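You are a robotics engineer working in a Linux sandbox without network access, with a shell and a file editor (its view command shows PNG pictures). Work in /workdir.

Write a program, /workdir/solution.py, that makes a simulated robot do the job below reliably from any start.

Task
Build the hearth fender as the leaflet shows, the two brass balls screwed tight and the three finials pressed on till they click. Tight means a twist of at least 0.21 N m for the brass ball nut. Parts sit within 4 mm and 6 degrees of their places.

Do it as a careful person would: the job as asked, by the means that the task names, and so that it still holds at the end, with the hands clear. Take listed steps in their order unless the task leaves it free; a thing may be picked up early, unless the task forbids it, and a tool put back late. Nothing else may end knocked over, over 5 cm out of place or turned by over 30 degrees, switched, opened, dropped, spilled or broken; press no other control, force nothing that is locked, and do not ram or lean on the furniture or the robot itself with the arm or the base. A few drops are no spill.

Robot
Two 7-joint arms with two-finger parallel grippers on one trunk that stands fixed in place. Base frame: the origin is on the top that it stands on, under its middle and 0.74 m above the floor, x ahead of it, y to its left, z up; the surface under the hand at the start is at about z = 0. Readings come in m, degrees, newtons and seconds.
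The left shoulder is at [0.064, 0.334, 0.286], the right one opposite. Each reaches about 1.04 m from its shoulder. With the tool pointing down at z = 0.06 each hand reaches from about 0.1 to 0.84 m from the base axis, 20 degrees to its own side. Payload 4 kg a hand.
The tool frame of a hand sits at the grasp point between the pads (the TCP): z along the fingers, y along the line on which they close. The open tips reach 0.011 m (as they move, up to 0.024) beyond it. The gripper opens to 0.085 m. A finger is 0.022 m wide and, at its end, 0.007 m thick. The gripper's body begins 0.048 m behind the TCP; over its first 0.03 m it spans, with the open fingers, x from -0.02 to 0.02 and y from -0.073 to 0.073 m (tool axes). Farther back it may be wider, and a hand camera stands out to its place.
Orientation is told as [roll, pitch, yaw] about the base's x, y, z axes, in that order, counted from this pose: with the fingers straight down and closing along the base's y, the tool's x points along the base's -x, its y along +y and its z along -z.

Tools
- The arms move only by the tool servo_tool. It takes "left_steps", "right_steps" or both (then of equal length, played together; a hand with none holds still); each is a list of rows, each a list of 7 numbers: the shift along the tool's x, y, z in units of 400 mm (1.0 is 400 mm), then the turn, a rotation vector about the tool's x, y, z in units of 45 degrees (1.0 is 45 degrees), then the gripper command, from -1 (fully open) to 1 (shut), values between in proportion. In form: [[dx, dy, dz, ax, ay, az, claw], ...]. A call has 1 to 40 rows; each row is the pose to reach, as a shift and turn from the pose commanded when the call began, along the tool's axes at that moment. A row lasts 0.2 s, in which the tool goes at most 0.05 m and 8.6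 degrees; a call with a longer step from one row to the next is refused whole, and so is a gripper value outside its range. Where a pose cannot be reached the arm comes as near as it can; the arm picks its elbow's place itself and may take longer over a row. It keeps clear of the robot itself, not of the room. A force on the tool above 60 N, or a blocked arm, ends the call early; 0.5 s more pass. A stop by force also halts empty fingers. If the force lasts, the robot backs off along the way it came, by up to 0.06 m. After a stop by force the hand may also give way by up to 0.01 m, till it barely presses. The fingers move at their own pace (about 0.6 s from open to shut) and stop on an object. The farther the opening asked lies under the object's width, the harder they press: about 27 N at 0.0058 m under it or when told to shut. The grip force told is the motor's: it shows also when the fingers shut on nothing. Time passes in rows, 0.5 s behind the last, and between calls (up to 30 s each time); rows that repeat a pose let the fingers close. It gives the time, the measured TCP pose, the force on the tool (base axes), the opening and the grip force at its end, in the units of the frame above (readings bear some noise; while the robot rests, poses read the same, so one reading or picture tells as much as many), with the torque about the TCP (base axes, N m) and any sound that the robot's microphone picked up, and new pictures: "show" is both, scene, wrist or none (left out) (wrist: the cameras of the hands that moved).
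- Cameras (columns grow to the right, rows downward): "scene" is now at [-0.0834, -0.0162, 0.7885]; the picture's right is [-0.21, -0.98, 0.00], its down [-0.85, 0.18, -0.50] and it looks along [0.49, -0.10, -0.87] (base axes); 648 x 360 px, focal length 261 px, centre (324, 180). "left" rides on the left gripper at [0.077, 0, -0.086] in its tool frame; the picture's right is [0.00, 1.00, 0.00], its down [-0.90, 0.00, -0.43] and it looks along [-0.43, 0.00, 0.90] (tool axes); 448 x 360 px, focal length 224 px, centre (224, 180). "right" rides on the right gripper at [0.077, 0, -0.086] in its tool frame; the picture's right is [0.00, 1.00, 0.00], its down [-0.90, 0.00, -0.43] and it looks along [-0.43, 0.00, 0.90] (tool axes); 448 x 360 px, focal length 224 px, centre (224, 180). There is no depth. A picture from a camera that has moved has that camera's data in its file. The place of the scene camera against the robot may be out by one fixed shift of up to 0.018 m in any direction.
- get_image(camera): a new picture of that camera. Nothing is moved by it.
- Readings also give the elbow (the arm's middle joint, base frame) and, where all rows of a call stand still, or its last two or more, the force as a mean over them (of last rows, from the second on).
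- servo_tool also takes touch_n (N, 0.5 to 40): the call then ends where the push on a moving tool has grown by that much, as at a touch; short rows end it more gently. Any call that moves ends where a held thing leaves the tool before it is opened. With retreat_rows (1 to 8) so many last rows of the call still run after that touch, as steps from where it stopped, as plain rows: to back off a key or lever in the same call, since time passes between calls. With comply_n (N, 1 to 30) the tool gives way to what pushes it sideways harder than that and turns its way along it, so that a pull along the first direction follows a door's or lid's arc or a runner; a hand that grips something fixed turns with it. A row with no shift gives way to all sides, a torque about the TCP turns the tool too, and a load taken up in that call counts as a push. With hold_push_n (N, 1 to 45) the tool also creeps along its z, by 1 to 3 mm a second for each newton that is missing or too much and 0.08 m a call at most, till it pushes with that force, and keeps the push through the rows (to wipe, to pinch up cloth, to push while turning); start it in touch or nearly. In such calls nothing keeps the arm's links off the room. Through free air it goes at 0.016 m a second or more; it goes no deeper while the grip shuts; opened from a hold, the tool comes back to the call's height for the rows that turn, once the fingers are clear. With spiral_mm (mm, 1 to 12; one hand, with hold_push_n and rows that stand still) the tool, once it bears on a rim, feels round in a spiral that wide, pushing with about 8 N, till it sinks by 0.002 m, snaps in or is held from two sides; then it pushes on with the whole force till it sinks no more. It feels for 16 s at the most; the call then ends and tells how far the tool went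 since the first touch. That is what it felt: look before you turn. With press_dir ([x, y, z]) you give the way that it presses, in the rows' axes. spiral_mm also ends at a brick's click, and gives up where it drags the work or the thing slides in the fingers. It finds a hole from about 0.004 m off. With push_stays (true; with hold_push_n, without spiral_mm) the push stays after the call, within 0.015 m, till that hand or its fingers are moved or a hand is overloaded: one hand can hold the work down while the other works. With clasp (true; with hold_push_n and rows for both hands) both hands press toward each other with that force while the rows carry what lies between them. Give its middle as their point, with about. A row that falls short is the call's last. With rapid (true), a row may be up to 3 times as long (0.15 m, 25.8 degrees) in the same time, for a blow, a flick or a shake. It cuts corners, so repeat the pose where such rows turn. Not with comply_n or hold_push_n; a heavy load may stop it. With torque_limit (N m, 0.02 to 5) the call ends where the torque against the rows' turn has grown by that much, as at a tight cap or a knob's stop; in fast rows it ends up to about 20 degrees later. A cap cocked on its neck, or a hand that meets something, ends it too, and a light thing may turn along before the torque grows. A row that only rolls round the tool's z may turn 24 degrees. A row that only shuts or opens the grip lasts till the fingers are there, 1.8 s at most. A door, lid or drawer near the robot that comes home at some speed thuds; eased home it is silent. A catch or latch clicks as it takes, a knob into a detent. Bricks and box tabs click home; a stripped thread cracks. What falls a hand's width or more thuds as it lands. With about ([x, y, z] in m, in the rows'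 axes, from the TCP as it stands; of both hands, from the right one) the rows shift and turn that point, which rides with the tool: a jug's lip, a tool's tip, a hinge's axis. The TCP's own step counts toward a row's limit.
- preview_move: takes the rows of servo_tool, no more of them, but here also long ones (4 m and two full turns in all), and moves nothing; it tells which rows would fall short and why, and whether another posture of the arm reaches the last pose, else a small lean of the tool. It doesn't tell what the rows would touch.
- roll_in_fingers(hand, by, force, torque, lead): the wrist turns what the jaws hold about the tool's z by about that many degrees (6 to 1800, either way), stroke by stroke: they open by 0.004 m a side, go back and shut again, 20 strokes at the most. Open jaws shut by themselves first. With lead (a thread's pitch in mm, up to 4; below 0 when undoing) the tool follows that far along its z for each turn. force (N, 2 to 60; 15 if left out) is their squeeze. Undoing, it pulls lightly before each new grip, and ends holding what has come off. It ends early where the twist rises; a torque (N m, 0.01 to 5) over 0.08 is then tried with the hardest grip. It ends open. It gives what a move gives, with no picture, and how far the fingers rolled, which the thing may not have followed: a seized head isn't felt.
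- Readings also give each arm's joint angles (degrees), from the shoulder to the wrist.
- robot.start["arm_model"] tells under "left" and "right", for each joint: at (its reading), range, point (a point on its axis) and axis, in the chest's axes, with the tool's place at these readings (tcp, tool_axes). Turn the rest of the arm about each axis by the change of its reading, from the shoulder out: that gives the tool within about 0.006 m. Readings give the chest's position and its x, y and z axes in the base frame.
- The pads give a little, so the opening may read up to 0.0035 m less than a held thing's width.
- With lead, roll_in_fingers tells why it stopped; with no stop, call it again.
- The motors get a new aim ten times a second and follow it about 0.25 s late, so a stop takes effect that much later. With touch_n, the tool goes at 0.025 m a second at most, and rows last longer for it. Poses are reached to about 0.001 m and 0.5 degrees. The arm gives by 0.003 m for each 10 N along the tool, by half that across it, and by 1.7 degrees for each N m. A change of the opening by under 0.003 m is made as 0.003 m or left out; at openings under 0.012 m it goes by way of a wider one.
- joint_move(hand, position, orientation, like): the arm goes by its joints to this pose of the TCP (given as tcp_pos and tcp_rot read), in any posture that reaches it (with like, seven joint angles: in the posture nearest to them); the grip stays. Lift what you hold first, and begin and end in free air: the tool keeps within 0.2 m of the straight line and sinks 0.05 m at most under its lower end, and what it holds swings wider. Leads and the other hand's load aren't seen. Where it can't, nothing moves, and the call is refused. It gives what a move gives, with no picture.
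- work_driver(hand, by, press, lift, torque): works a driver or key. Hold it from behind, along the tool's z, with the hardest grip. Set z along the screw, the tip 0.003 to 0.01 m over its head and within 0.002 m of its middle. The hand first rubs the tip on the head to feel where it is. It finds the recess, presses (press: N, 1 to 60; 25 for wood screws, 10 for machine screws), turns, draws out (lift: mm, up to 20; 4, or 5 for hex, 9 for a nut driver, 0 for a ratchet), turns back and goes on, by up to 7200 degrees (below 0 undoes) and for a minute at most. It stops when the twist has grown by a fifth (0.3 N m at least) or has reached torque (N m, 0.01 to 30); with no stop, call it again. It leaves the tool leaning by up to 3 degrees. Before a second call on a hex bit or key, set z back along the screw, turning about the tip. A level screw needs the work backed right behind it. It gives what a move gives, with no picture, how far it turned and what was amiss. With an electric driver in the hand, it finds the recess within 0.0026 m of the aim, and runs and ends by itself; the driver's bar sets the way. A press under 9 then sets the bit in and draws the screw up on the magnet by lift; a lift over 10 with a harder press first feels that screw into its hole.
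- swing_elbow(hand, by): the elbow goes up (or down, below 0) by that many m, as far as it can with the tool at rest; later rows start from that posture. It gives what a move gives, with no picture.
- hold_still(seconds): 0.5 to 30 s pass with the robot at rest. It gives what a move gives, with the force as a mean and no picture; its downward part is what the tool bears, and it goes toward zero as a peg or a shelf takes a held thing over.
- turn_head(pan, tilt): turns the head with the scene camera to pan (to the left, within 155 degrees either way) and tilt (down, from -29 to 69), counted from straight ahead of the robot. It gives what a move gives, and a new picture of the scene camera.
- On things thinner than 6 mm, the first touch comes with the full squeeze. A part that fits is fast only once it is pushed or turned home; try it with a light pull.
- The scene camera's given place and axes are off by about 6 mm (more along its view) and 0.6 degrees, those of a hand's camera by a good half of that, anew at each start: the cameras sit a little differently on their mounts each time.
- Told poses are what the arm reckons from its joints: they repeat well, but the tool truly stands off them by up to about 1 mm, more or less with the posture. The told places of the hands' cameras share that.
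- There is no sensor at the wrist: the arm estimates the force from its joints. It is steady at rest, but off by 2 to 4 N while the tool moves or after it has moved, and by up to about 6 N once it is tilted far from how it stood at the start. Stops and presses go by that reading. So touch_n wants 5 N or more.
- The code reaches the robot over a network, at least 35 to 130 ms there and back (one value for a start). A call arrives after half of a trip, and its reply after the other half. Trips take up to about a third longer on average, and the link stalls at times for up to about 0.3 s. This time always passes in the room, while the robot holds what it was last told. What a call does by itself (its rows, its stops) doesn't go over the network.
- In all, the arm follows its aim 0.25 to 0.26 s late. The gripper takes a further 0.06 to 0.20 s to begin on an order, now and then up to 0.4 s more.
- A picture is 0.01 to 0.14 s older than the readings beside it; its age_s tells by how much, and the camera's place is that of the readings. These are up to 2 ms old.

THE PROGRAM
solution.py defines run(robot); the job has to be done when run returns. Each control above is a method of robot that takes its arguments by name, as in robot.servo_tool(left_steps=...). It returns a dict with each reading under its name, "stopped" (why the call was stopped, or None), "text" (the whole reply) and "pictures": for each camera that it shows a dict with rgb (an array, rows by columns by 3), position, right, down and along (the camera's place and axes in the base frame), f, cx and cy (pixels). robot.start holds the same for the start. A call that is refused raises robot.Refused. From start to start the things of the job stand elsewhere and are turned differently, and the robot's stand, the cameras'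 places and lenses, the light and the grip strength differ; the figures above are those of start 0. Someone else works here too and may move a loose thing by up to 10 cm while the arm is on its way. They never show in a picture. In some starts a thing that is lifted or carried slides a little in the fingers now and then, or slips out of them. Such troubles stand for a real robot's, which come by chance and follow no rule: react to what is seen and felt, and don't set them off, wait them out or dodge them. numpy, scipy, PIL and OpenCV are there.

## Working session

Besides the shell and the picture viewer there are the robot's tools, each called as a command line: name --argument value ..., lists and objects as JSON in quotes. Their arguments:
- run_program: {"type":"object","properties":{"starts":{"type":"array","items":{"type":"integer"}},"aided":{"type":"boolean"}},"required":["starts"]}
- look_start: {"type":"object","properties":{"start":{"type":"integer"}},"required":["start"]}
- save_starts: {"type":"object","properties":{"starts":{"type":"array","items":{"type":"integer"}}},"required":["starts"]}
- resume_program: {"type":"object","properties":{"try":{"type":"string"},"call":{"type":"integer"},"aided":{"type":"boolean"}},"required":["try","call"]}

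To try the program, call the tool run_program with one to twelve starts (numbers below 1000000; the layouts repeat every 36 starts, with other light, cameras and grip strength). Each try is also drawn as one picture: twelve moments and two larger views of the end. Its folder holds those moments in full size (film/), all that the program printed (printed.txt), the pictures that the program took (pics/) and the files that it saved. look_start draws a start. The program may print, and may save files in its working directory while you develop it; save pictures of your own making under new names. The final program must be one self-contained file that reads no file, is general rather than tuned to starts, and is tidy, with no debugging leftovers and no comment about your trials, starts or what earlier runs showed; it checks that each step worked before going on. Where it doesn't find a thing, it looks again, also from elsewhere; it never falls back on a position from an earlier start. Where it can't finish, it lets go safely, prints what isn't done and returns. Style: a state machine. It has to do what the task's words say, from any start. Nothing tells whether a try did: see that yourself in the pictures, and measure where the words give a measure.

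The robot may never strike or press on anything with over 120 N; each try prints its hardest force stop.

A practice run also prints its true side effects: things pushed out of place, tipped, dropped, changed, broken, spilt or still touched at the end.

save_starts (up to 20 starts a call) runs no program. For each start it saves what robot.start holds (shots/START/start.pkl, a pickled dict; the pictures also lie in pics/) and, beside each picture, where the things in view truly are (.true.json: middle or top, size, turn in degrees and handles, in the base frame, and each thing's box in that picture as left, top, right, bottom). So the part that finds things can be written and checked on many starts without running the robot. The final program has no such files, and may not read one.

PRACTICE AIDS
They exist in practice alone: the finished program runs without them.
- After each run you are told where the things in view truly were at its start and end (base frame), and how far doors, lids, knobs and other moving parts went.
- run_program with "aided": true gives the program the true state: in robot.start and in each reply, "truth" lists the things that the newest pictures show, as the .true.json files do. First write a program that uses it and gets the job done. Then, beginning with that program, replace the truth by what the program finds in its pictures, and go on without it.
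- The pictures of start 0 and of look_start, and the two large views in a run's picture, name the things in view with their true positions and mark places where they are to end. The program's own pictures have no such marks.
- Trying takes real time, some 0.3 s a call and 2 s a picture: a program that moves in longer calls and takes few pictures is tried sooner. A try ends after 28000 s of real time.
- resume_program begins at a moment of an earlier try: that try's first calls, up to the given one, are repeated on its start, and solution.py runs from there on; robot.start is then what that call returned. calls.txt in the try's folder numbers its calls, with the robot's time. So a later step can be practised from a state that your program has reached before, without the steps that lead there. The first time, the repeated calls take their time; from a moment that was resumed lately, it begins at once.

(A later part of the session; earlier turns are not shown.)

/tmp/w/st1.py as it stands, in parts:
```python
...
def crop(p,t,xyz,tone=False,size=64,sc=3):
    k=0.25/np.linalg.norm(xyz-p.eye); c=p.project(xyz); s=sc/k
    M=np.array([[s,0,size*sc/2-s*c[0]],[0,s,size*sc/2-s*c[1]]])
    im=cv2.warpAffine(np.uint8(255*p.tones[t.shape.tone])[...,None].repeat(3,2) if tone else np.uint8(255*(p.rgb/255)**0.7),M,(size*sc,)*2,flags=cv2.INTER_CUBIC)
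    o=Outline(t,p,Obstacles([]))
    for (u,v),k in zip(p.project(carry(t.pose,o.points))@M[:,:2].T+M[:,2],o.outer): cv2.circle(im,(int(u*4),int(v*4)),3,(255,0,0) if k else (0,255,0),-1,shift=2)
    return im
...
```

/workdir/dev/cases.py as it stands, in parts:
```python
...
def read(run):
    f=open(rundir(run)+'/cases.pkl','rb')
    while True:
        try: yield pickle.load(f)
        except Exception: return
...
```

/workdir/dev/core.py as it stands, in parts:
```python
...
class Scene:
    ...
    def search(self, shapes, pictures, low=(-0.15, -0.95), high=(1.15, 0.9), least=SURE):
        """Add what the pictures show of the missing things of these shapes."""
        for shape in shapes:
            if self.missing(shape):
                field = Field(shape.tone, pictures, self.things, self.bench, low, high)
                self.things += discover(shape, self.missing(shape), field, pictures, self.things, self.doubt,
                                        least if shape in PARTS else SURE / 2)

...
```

```bash
cd /workdir; cat > /tmp/w/scr.py <<'E'
import glob,re
rows=[]
for f in sorted(glob.glob('/workdir/runs/0*/log.txt')):
    L=open(f).read().split('\n')
    for i,l in enumerate(L):
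        if l.startswith('== screw'):
            j=i+1
            while j<len(L) and not L[j].startswith('=='): j+=1
            blk=L[i+1:j]
            rolls=[float(m.group(1)) for b in blk for m in [re.search(r'fingers rolled: (-?[\d.]+)',b)] if m]
            h=[b for b in blk if 'height' in b]
            st=[x for x in L[max(0,i-3):i] if 'height' in x]
            why=[re.search(r'stopped: (.*)',b).group(1)[:45] for b in blk if 'stopped:' in b]
            print(f.split('/')[-2],i,'start',st[-1].split()[-1] if st else '?','end',h[-1].split()[-1] if h else '?',int(sum(rolls)),[int(r) for r in rolls],why,L[j].split()[1] if j<len(L) else '')
E
python3 /tmp/w/scr.py | sed 's/the twist at the wrist rose to the torque ask/TORQUE/' | cut -c1-170
```

```text
015_start0 818 start 6.9 end -1.1 2182 [960, 720, 502] ['TORQUE'] release
015_start0 874 start 7.6 end -2.0 2193 [920, 720, 553] ['TORQUE'] release
015_start1 760 start 6.5 end -1.3 2173 [830, 790, 553] ['TORQUE'] release
015_start1 818 start 6.5 end -1.1 2411 [950, 720, 720, 21] ['TORQUE'] release
015_start10 773 start 7.4 end -1.5 2184 [860, 720, 604] ['TORQUE'] release
015_start10 827 start 7.5 end 1.2 2192 [990, 720, 482] ['TORQUE'] release
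015_start11 787 start 7.0 end 1.7 2162 [760, 720, 682] ['TORQUE'] release
015_start11 840 start 6.8 end -1.6 2184 [860, 720, 604] ['TORQUE'] release
015_start2 915 start 6.8 end -1.2 2201 [750, 720, 720, 11] ['TORQUE'] release
015_start2 975 start 7.5 end -0.9 2185 [1000, 710, 475] ['TORQUE'] release
015_start3 814 start 7.1 end 0.4 2181 [850, 720, 611] ['TORQUE'] release
015_start3 869 start 7.1 end 0.4 2191 [730, 730, 720, 11] ['TORQUE'] release
015_start7 797 start 6.9 end -0.1 2187 [830, 720, 637] ['TORQUE'] release
015_start7 855 start 7.4 end -2.0 3121 [950, 720, 720, 720, 11] ['TORQUE'] release
016_start41 914 start 5.7 end 0.2 2165 [930, 720, 515] ['TORQUE'] release
016_start41 1028 start 7.9 end 4.1 120 [120, 0, 0, 0, 0, 0, 0, 0] ['the grip shut on nothing', 'the jaws are shut, and hold nothing', 'the jaws are shut, and hold nothing
016_start42 953 start 7.0 end -0.5 2171 [720, 720, 720, 11] ['TORQUE'] release
016_start42 1066 start 4.3 end 6.0 6090 [870, 720, 720, 720, 720, 720, 720, 900] [] unscrew
016_start42 1199 start 6.8 end -0.1 2174 [850, 720, 604] ['TORQUE'] release
016_start57 653 start 6.9 end -0.6 2185 [810, 720, 655] ['TORQUE'] release
016_start57 693 start 7.2 end 1.5 2175 [850, 720, 605] ['TORQUE'] release
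016_start64 892 start 6.0 end -1.7 2211 [950, 720, 541] ['TORQUE'] release
016_start64 967 start 8.7 end -9.1 190 [190] ['the grip shut on nothing'] unscrew
016_start64 1268 start 8.4 end 5.1 40 [40, 0, 0, 0, 0, 0, 0, 0] ['the grip shut on nothing', 'the jaws are shut, and hold nothing', 'the jaws are shut, and hold nothing',
016_start64 1380 start 6.8 end -0.7 2177 [1000, 720, 457] ['TORQUE'] release
016_start66 643 start 7.0 end -1.3 2168 [940, 720, 508] ['TORQUE'] release
016_start66 721 start 6.2 end -3.2 2202 [970, 720, 512] ['TORQUE'] release
020_start108 795 start 7.7 end -1.8 2165 [830, 730, 605] ['TORQUE'] release
020_start108 840 start 7.5 end 2.3 2175 [800, 720, 655] ['TORQUE'] release
020_start113 765 start 7.8 end -0.1 2175 [950, 720, 505] ['TORQUE'] release
020_start113 808 start 6.7 end -2.0 2187 [790, 720, 677] ['TORQUE'] release
020_start116 754 start 6.9 end 0.6 2174 [850, 720, 604] ['TORQUE'] release
020_start116 849 start 7.3 end 0.8 2177 [720, 720, 720, 17] ['TORQUE'] release
020_start117 743 start 5.0 end -2.2 2191 [930, 720, 541] ['TORQUE'] release
020_start117 786 start 7.0 end 2.9 2173 [970, 720, 483] ['TORQUE'] release
020_start125 721 start 7.1 end -0.8 2186 [810, 720, 656] ['TORQUE'] release
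020_start125 766 start 5.3 end -1.8 2212 [730, 720, 720, 42] ['TORQUE'] release
020_start129 796 start 7.0 end 1.4 2228 [870, 720, 638] ['TORQUE'] release
020_start129 841 start 7.6 end -0.3 2192 [1030, 750, 412] ['TORQUE'] release
020_start131 866 start 6.7 end 1.1 2183 [910, 720, 553] ['TORQUE'] release
020_start136 777 start 6.7 end -1.2 2156 [740, 730, 686] ['TORQUE'] release
020_start136 822 start 6.6 end 1.1 2196 [840, 720, 636] ['TORQUE'] release
022_start150 754 start 9.9 end 2.4 2175 [1030, 720, 425] ['TORQUE'] release
022_start150 797 start 7.1 end -1.2 2196 [830, 720, 646] ['TORQUE'] release
022_start157 877 start 7.5 end 2.4 2176 [980, 720, 476] ['TORQUE'] release
022_start157 920 start 7.5 end 1.9 2172 [760, 720, 692] ['TORQUE'] release
022_start159 792 start 7.3 end 0.2 2172 [1030, 730, 412] ['TORQUE'] release
022_start159 838 start 7.0 end 0.5 2177 [820, 720, 637] ['TORQUE'] release
022_start163 1000 start 7.0 end 0.7 2198 [980, 710, 508] ['TORQUE'] release
022_start163 1055 start 7.1 end 0.9 2145 [950, 720, 475] ['TORQUE'] release
022_start164 745 start 6.9 end 1.2 2202 [900, 720, 582] ['TORQUE'] release
022_start164 787 start 7.3 end -0.2 2171 [900, 730, 541] ['TORQUE'] release
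022_start167 725 start 5.4 end -1.1 2193 [920, 720, 553] ['TORQUE'] release
022_start167 772 start 7.6 end 0.7 2179 [870, 720, 589] ['TORQUE'] release
022_start171 864 start 7.5 end -0.4 2195 [860, 720, 615] ['TORQUE'] release
022_start171 956 start 7.4 end 2.5 2166 [970, 720, 476] ['TORQUE'] release
022_start173 814 start 6.4 end -1.2 2199 [790, 790, 619] ['TORQUE'] release
022_start173 857 start 7.8 end 0.9 2183 [1030, 770, 383] ['TORQUE'] release
022_start175 1617 start 7.1 end 1.1 2178 [950, 720, 508] ['TORQUE'] release
022_start175 1709 start 7.7 end -0.3 2182 [770, 730, 682] ['TORQUE'] release
022_start177 777 start 6.9 end -1.2 2193 [760, 720, 713] ['TORQUE'] release
022_start177 825 start 7.1 end 1.6 2167 [800, 730, 637] ['TORQUE'] release
022_start178 771 start 7.7 end 2.0 2229 [1010, 710, 509] ['TORQUE'] release
022_start178 861 start 7.5 end 2.1 2163 [890, 720, 553] ['TORQUE'] release
024_start217 1022 start 7.3 end -0.2 2249 [780, 730, 737, 2] ['TORQUE'] release
024_start217 1068 start 6.5 end -1.1 2200 [750, 720, 720, 10] ['TORQUE'] release
024_start218 849 start 7.4 end -0.3 2196 [840, 720, 636] ['TORQUE'] release
024_start218 892 start 7.7 end 0.1 2181 [730, 730, 720, 1] ['TORQUE'] release
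024_start219 1000 start 7.4 end 0.1 2183 [910, 720, 553] ['TORQUE'] release
024_start219 1042 start 8.0 end 1.8 2193 [830, 720, 643] ['TORQUE'] release
024_start220 714 start 6.4 end -2.6 2197 [840, 720, 637] ['TORQUE'] release
024_start220 757 start 7.2 end -3.9 2226 [900, 720, 606] ['TORQUE'] release
024_start223 682 start 7.5 end 0.5 2182 [1030, 720, 432] ['TORQUE'] release
024_start223 778 start 7.4 end -1.3 2181 [890, 790, 501] ['TORQUE'] release
024_start226 708 start 7.4 end 1.9 2170 [820, 720, 630] ['TORQUE'] release
024_start226 751 start 7.3 end 0.8 2172 [720, 790, 662] ['TORQUE'] release
024_start227 722 start 6.8 end -0.7 2197 [1030, 710, 457] ['TORQUE'] release
024_start227 765 start 6.8 end -2.4 2169 [870, 720, 579] ['TORQUE'] release
024_start228 731 start 7.4 end 1.6 2152 [930, 720, 502] ['TORQUE'] release
024_start228 946 start 7.3 end 1.7 2152 [750, 720, 682] ['TORQUE'] release
024_start230 697 start 7.4 end 1.5 2180 [780, 720, 680] ['TORQUE'] release
024_start230 788 start 6.7 end -0.9 2164 [840, 720, 604] ['TORQUE'] release
024_start232 672 start 7.1 end 2.0 2193 [920, 720, 553] ['TORQUE'] release
024_start232 714 start 6.3 end 4.7 2181 [930, 720, 531] ['TORQUE'] unscrew
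024_start232 813 start 7.9 end 2.2 2170 [770, 720, 680] ['TORQUE'] release
024_start234 714 start 7.5 end -0.5 2195 [890, 720, 585] ['TORQUE'] release
024_start234 758 start 7.7 end 0.2 2185 [810, 720, 655] ['TORQUE'] release
024_start238 701 start 7.0 end -0.0 2184 [870, 710, 604] ['TORQUE'] release
024_start238 843 start 9.4 end 1.6 2173 [900, 720, 553] ['TORQUE'] release
027_start240 729 start 6.8 end 2.4 2201 [850, 740, 611] ['TORQUE'] release
027_start240 817 start 6.6 end 0.5 2191 [860, 720, 611] ['TORQUE'] release
027_start241 705 start 6.9 end 0.9 2168 [870, 720, 578] ['TORQUE'] release
027_start241 794 start 7.1 end -0.4 2156 [960, 720, 476] ['TORQUE'] release
027_start242 751 start 7.3 end -0.1 2221 [1030, 710, 481] ['TORQUE'] release
027_start242 794 start 7.8 end 1.4 2218 [740, 720, 720, 38] ['TORQUE'] release
027_start246 740 start 7.5 end 2.1 2176 [750, 770, 656] ['TORQUE'] release
027_start246 883 start 7.5 end -0.4 2164 [840, 720, 604] ['TORQUE'] release
027_start251 675 start 7.1 end 1.5 2172 [950, 720, 502] ['TORQUE'] release
027_start251 717 start 7.3 end -0.7 2172 [720, 730, 720, 2] ['TORQUE'] release
027_start252 758 start 5.1 end -1.0 2193 [1020, 720, 453] ['TORQUE'] release
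027_start252 841 start 7.3 end -2.8 2174 [850, 720, 604] ['TORQUE'] release
027_start253 890 start 7.0 end 1.6 2222 [860, 770, 592] ['TORQUE'] release
027_start253 933 start 7.1 end 0.3 2162 [750, 720, 692] ['TORQUE'] release
027_start257 713 start 4.6 end -2.9 2199 [970, 720, 509] ['TORQUE'] release
027_start257 756 start 7.0 end 2.2 2184 [860, 720, 604] ['TORQUE'] release
027_start260 700 start 7.3 end 1.6 2196 [820, 720, 656] ['TORQUE'] release
027_start260 796 start 7.3 end 2.5 2186 [830, 720, 636] ['TORQUE'] release
027_start269 669 start 7.4 end -2.1 2195 [780, 720, 695] ['TORQUE'] release
027_start269 711 start 8.1 end -0.6 2195 [880, 720, 595] ['TORQUE'] release
027_start274 757 start 6.7 end -1.2 2213 [940, 720, 553] ['TORQUE'] release
027_start274 801 start 6.5 end -0.2 2218 [740, 720, 720, 38] ['TORQUE'] release
```

```bash
cd /workdir && grep -n "def screw" -A75 src/h_job.py | head -170; ls runs/ | tail -12; ls runs/031_start279
```

```text
371:    def screw(self):
372-        """Turn the nut down till it is tight on the rail."""
373-        start = self.height()
374-        for calls in range(8):
375-            before = self.height()
376-            if "torque asked" in self.roll(1080):
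377-                return self.release if self.height() < max(3 * MM, start - 5.5 * MM) else self.unscrew
378-            if self.height() < start - 13 * MM or (calls > 1 and self.height() > before - MM):
379-                break
380-        return self.unscrew
381-
382-    def unscrew(self):
383-        """Take off a nut that has seized on its way, or has not taken the thread."""
384-        for _ in range(5):
385-            if "come off" in self.roll(-1080):
386-                break
387-        self.move.arm.set_fingers(0)
388-        self.move.tries += 1
389-        return self.withdraw
390-
391-    def clicks(self):
392-        """Press down, harder and harder. Tells whether a click was heard."""
393-        for force in (18, 26, 34, 42):
394-            self.move.arm.press(force, 6)
395-            if "snap" in self.link.sounds or "click" in self.link.sounds:
396-                return True
397-        return False
398-
399-    def click(self):
400-        """Press the finial on till it clicks; one that is on already holds a light pull."""
401-        arm = self.move.arm
402-        if self.clicks():
403-            return self.release
404-        arm.ease()
405-        down = arm.tool
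406-        if not arm.glide(shift(z=0.012) @ down, 0.001, touch_n=8):
407-            return self.release
408-        if angle(down[:3, 2], -EZ) > 30:
409-            return self.withdraw        # in a leaning hand it may have swivelled off its pin
410-        arm.glide(down, 0.002, touch_n=8)
411-        self.let_go()
412-        return self.thumb
413-
414-    def thumb(self):
415-        """Press on a finial that slides in the grip with the shut finger tips."""
416-        arm, slot = self.move.arm, self.move.slot
417-        on_tip = pose(arm.tool[:3, :3], slot.part.middle + FINIAL.middle) @ shift(z=-tip_reach(0))
418-        arm.set_fingers(0)
419-        arm.glide(shift(z=0.02) @ on_tip, rest=1)
420-        is_on = not arm.glide(shift(z=-6 * MM) @ on_tip, 0.003, touch_n=8) and self.clicks()
421-        arm.ease()
422-        arm.glide(shift(z=0.04) @ on_tip)
423-        if not is_on:
424-            slot.part = None
425-            raise Setback("the bud finial does not click")
426-        return self.count
427-
428-    def set_down(self):
429-        if not self.look_at_load():
430-            return self.bring
431-        if self.move.entry:
432-            return self.insert
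433-        self.move.arm.glide(self.over(-0.5 * MM), 0.004, rest=1, touch_n=7)
434-        self.check_grip()
435-        return self.release
436-
437-    def tip_over(self):
438-        """Stand a bar that goes into no hole on the bench, and lay it down; it swivels between the pads."""
439-        arm, (upright, lying, _) = self.move.arm, self.put.poses
440-        arm.glide(shift(z=-0.08) @ upright, 0.004, touch_n=7)
441-        for share in (0.6, 0.9):
442-            arm.rub(6, np.linspace(0, share, 30)[:, None] * (lying - arm.tool)[:3, 3])
443-        arm.glide(off_the_bench(shift(z=-0.02) @ lying, self.move.hold.width), 0.004, touch_n=22)
444-        self.check_grip()
445-        return self.release
446-
028_start241
029_start241
030_start241
030_start248
031_start275
031_start279
031_start280
031_start281
031_start283
031_start285
031_start286
031_start294
calls.txt
film
film.png
pics
printed.txt
solution.py
```

```bash
cd /workdir && sed -n 300,372p src/h_job.py; grep -n "def roll" -A22 src/*.py; grep -n "class Link" -A60 src/e_arm.py
```

```text
        move, arm = self.move, self.move.arm
        arm.glide(self.over(self.height(), peck))
        for height, step, rest in ((move.entry + 3 * MM, 0.004, 1), (move.entry + MM, 0.004, 0),
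                                   (RESTS_AT.get(move.part.shape, 0) - 9 * MM, 0.003, 0)):
            if height < self.height() and not arm.glide(self.over(height, peck), step, rest, touch_n=8):
                break

    def work_down(self, peck):
        """Rub a rail or a ring round its goal in widening circles, and follow it down each time that it sinks."""
        arm, shape, radius = self.move.arm, self.move.part.shape, 2
        oval, down = (0.3, 2.2 * MM) if shape is RING else (1, 3 * MM)
        circle = np.array([self.scene.base.pose[:3, :3] @ (heading(k) * (oval, 1, 1)) for k in range(0, 360, 30)])
        while self.move.is_held and self.height() > down and radius <= (5 if self.height() < SLIDE[shape] * MM else 8):
            height = self.height()
            arm.rub(8, (self.over(height, peck) - arm.tool)[:3, 3] + radius * MM * circle)
            radius += 1
            if self.height() < height - 3 * MM:
                self.lower(peck)
                radius = 2
        arm.glide(self.over(self.height(), peck))

    def insert(self):
        """Lower the part; where it stays high, feel for the way in, or try a little aside."""
        move, arm, shape = self.move, self.move.arm, self.move.part.shape
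        rest = RESTS_AT.get(shape, 0)
        most = rest + SLIDE[shape] * MM
        for peck in (STRAIGHT, *PECKS[shape]):
            if peck is not STRAIGHT and not self.pull_up(self.over(max(move.entry, self.height()) + 8 * MM)):
                break
            self.lower(peck)
            if shape in (*RAILS, RING) and move.slot and self.height() > 2.2 * MM:
                self.work_down(peck)
            elif rest + 3 * MM < self.height() < move.entry - 4 * MM:
                arm.press(14)
            if shape is NUT and self.height() > most:
                arm.press(10, 3, spiral_mm=4)
            self.check_grip()
            if self.height() < rest - 7 * MM:
                break       # it has gone down beside its place
            if self.height() < most:
                return {NUT: self.screw, FINIAL: self.click}.get(shape, self.release)
        return self.withdraw

    def rise(self):
        """Take the part up, clear of its goal. Tells whether it came free."""
        move, tool = self.move, self.move.arm.tool
        if not self.put or np.hypot(*(self.over(0) - tool)[:2, 3]) > 0.02:
            return self.pull_up(shift(z=0.03) @ tool)
        way = move.slot.rise - self.height() if move.slot else self.put.poses[0][2, 3] - tool[2, 3]
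        return way < 0.01 or self.pull_up(self.over(self.height() + way))

    def withdraw(self):
        """Go up again, and look anew for another try."""
        move, arm = self.move, self.move.arm
        came_free = self.rise()
        self.check_grip()
        move.tries += 1
        if move.tries > 1 or not came_free:
            self.failed.append((arm, self.put.poses[1]))
            raise Setback(f"the {move.part.shape.name} does not go in")
        return self.bring

    def roll(self, degrees):
        """Turn the nut in the fingers. Gives the robot's account of it."""
        torque, lead = (TWIST, PITCH_MM) if degrees > 0 else (1.5 * TWIST, -PITCH_MM)
        told = self.link.call("roll_in_fingers", hand=self.move.arm.side, by=degrees, force=30, torque=torque,
                              lead=lead)["text"]
        if "hold nothing" in told or "shut on nothing" in told:
            raise Setback("the nut has left the fingers")
        return told

    def screw(self):
        """Turn the nut down till it is tight on the rail."""
src/h_job.py:362:    def roll(self, degrees):
src/h_job.py-363-        """Turn the nut in the fingers. Gives the robot's account of it."""
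src/h_job.py-364-        torque, lead = (TWIST, PITCH_MM) if degrees > 0 else (1.5 * TWIST, -PITCH_MM)
src/h_job.py-365-        told = self.link.call("roll_in_fingers", hand=self.move.arm.side, by=degrees, force=30, torque=torque,
src/h_job.py-366-                              lead=lead)["text"]
src/h_job.py-367-        if "hold nothing" in told or "shut on nothing" in told:
src/h_job.py-368-            raise Setback("the nut has left the fingers")
src/h_job.py-369-        return told
src/h_job.py-370-
src/h_job.py-371-    def screw(self):
src/h_job.py-372-        """Turn the nut down till it is tight on the rail."""
src/h_job.py-373-        start = self.height()
src/h_job.py-374-        for calls in range(8):
src/h_job.py-375-            before = self.height()
src/h_job.py-376-            if "torque asked" in self.roll(1080):
src/h_job.py-377-                return self.release if self.height() < max(3 * MM, start - 5.5 * MM) else self.unscrew
src/h_job.py-378-            if self.height() < start - 13 * MM or (calls > 1 and self.height() > before - MM):
src/h_job.py-379-                break
src/h_job.py-380-        return self.unscrew
src/h_job.py-381-
src/h_job.py-382-    def unscrew(self):
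src/h_job.py-383-        """Take off a nut that has seized on its way, or has not taken the thread."""
src/h_job.py-384-        for _ in range(5):
248:class Link:
249-    """The robot's controls, with the newest readings and what was heard."""
250-
251-    def __init__(self, robot):
252-        self.robot, self.refused, self.reply = robot, robot.Refused, robot.start
253-        self.sounds = ""
254-
255-    def ask(self, control, **arguments):
256-        return getattr(self.robot, control)(**arguments)
257-
258-    def call(self, control, **arguments):
259-        self.reply = self.ask(control, **arguments)
260-        self.sounds += " ".join(row for row in self.reply["text"].splitlines() if row.startswith("heard"))
261-        return self.reply
```

View /workdir/runs/031_start285/film.png

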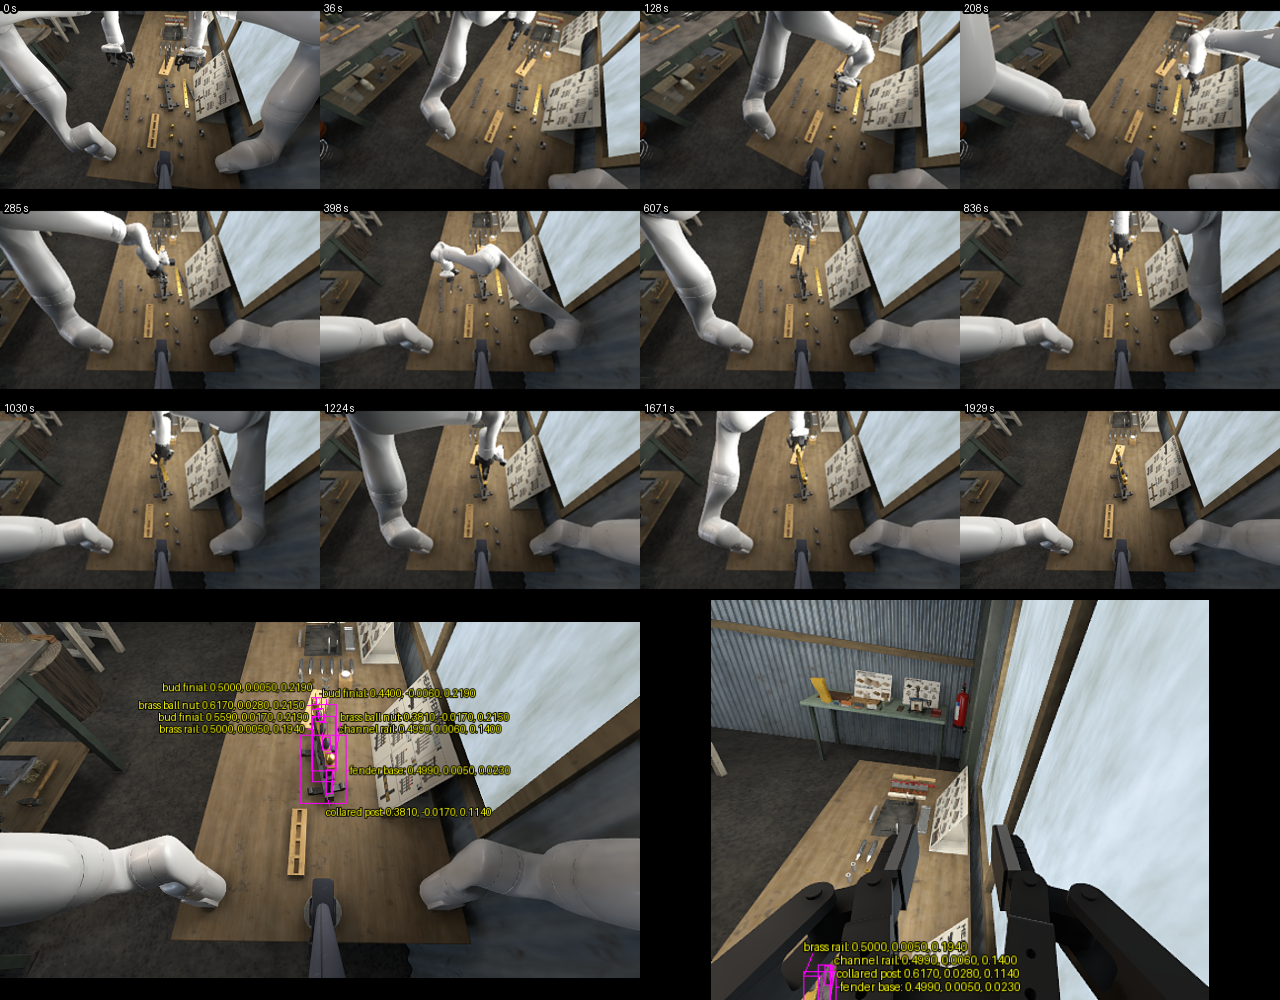

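```bash
cd /workdir && for s in 275 279 280 281 283 285 286 294; do echo $s $(ls runs/031_start$s/pics/*.png | wc -l) $(ls runs/031_start$s/pics/*.png | tail -6 | xargs -n1 basename); done; du -sh runs; ls runs/031_start285/film; tail -5 runs/031_start285/printed.txt
```

```text
275 184 924_right.png 937_right.png 939_right.png 956_left.png 967_left.png 969_left.png
279 153 790_right.png 801_right.png 803_right.png 818_right.png 830_right.png 832_right.png
280 179 920_right.png 932_right.png 934_right.png 952_left.png 963_left.png 965_left.png
281 194 971_left.png 973_left.png 975_left.png 984_right.png 996_right.png 998_right.png
283 146 751_right.png 753_right.png 756_right.png 763_right.png 774_right.png 776_right.png
285 137 755_left.png 770_left.png 772_left.png 789_right.png 801_right.png 803_right.png
286 135 653_left.png 667_left.png 669_left.png 694_right.png 708_right.png 710_right.png
294 147 766_right.png 768_right.png 770_right.png 778_left.png 792_left.png 794_left.png
8.3G	runs
00_0s.png
01_36s.png
02_128s.png
03_208s.png
04_285s.png
05_398s.png
06_607s.png
07_836s.png
08_1030s.png
09_1224s.png
10_1671s.png
11_1929s.png
Step 7: a brass ball nut is in place
Step 8: a bud finial is in place
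Step 8: a bud finial is in place
Step 8: a bud finial is in place
The fender is built.
```

```bash
cd /workdir && mkdir -p /tmp/w/m && python3 - <<'E'
from PIL import Image, ImageDraw
import glob,os
for tag,ss in (("a",(275,279,280,281)),("b",(283,285,286,294))):
    W=Image.new("RGB",(448*4,360*4))
    for r,s in enumerate(ss):
        fs=sorted(glob.glob(f"runs/031_start{s}/pics/*.png"),key=lambda f:int(os.path.basename(f).split('_')[0]))
        fs=[f for f in fs if 'scene' not in f]
        pick=[fs[-1],fs[-2],fs[-4],fs[-5]]
        for c,f in enumerate(pick):
            im=Image.open(f).convert("RGB"); d=ImageDraw.Draw(im); d.text((4,4),f"{s} {os.path.basename(f)}",fill=(255,255,0))
            W.paste(im,(448*c,360*r))
    W.save(f"/tmp/w/m/end_{tag}.png")
E
```

```text
(no output)
```

View /tmp/w/m/end_a.png

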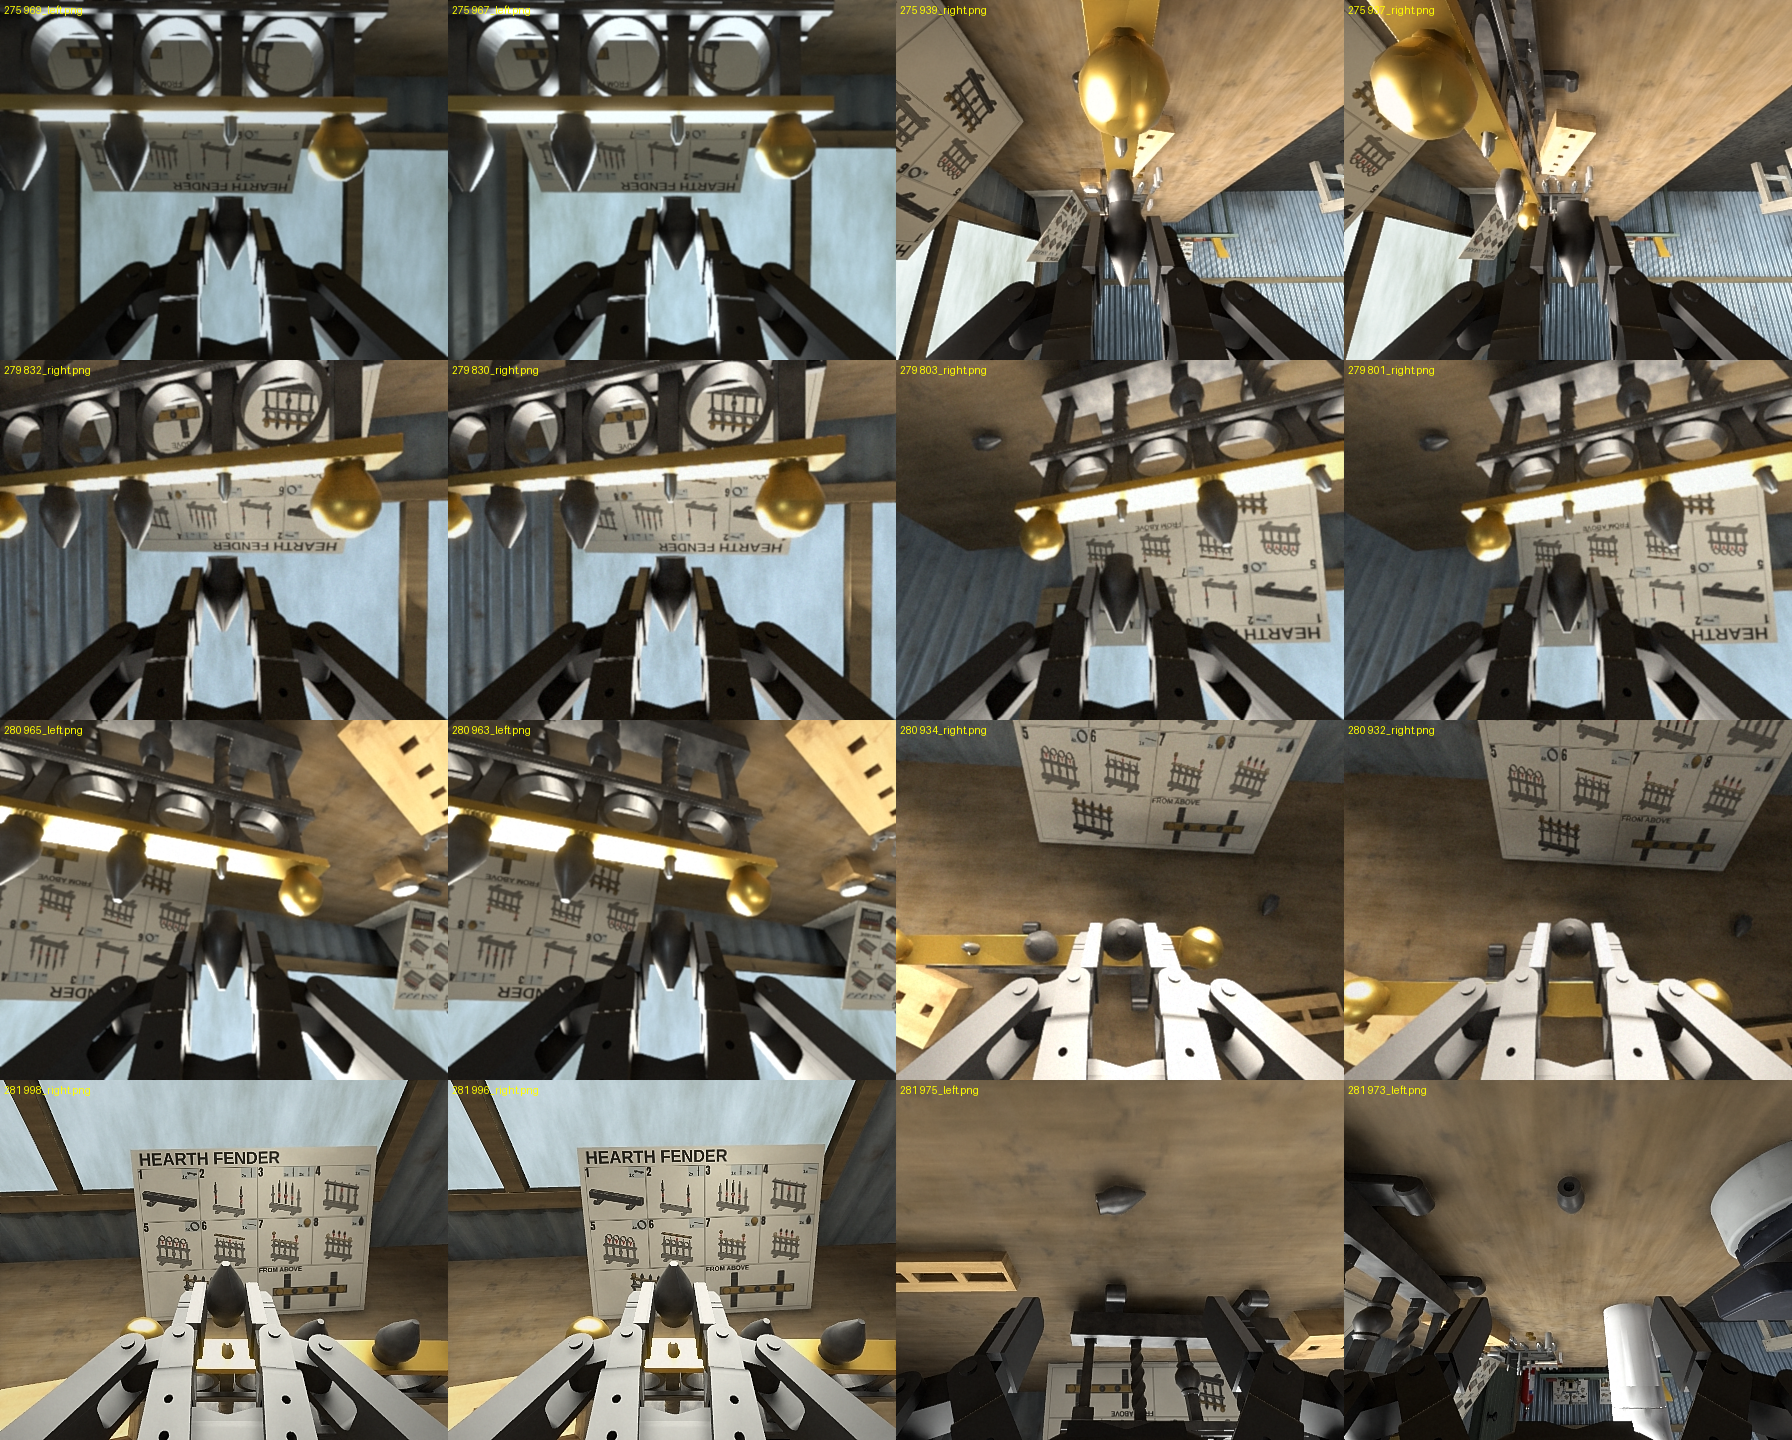

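View /tmp/w/m/end_b.png

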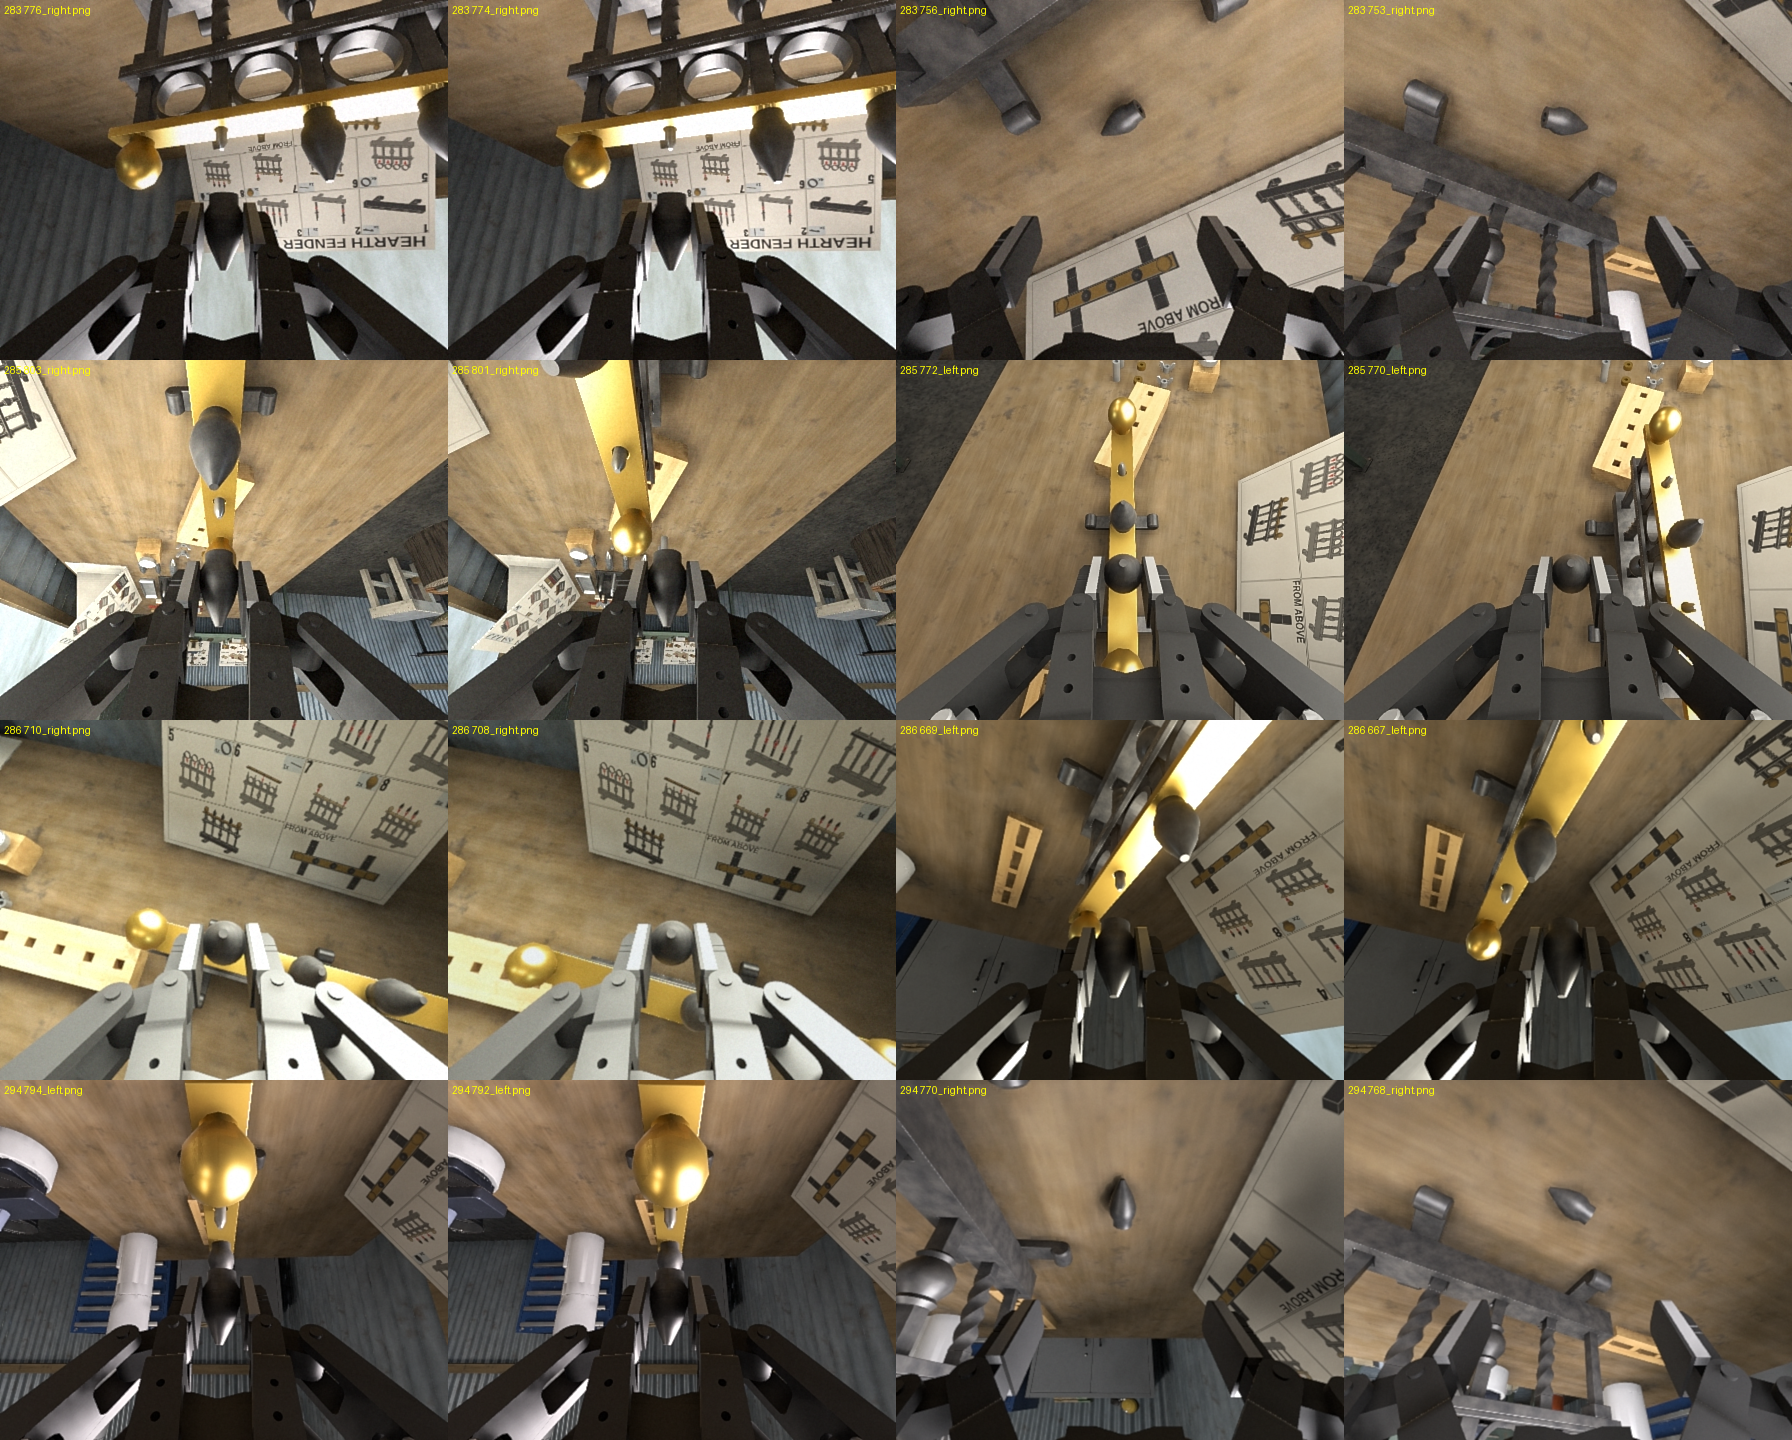

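```bash
cd /workdir && python3 - <<'E'
from PIL import Image, ImageDraw
import glob,os
ss=(275,279,280,281,283,285,286,294)
W=Image.new("RGB",(640*3,480*3))
for r,s in enumerate(ss):
    f=glob.glob(f"runs/031_start{s}/film/11_*.png")[0]
    im=Image.open(f).convert("RGB"); w,h=im.size
    im=im.crop((w//2-160,0,w//2+160,240)).resize((640,480),Image.LANCZOS)
    ImageDraw.Draw(im).text((4,4),f"{s} {w}x{h}",fill=(255,255,0))
    W.paste(im,(640*(r%3),480*(r//3)))
W.save("/tmp/w/m/last.png")
E
```

```text
(no output)
```

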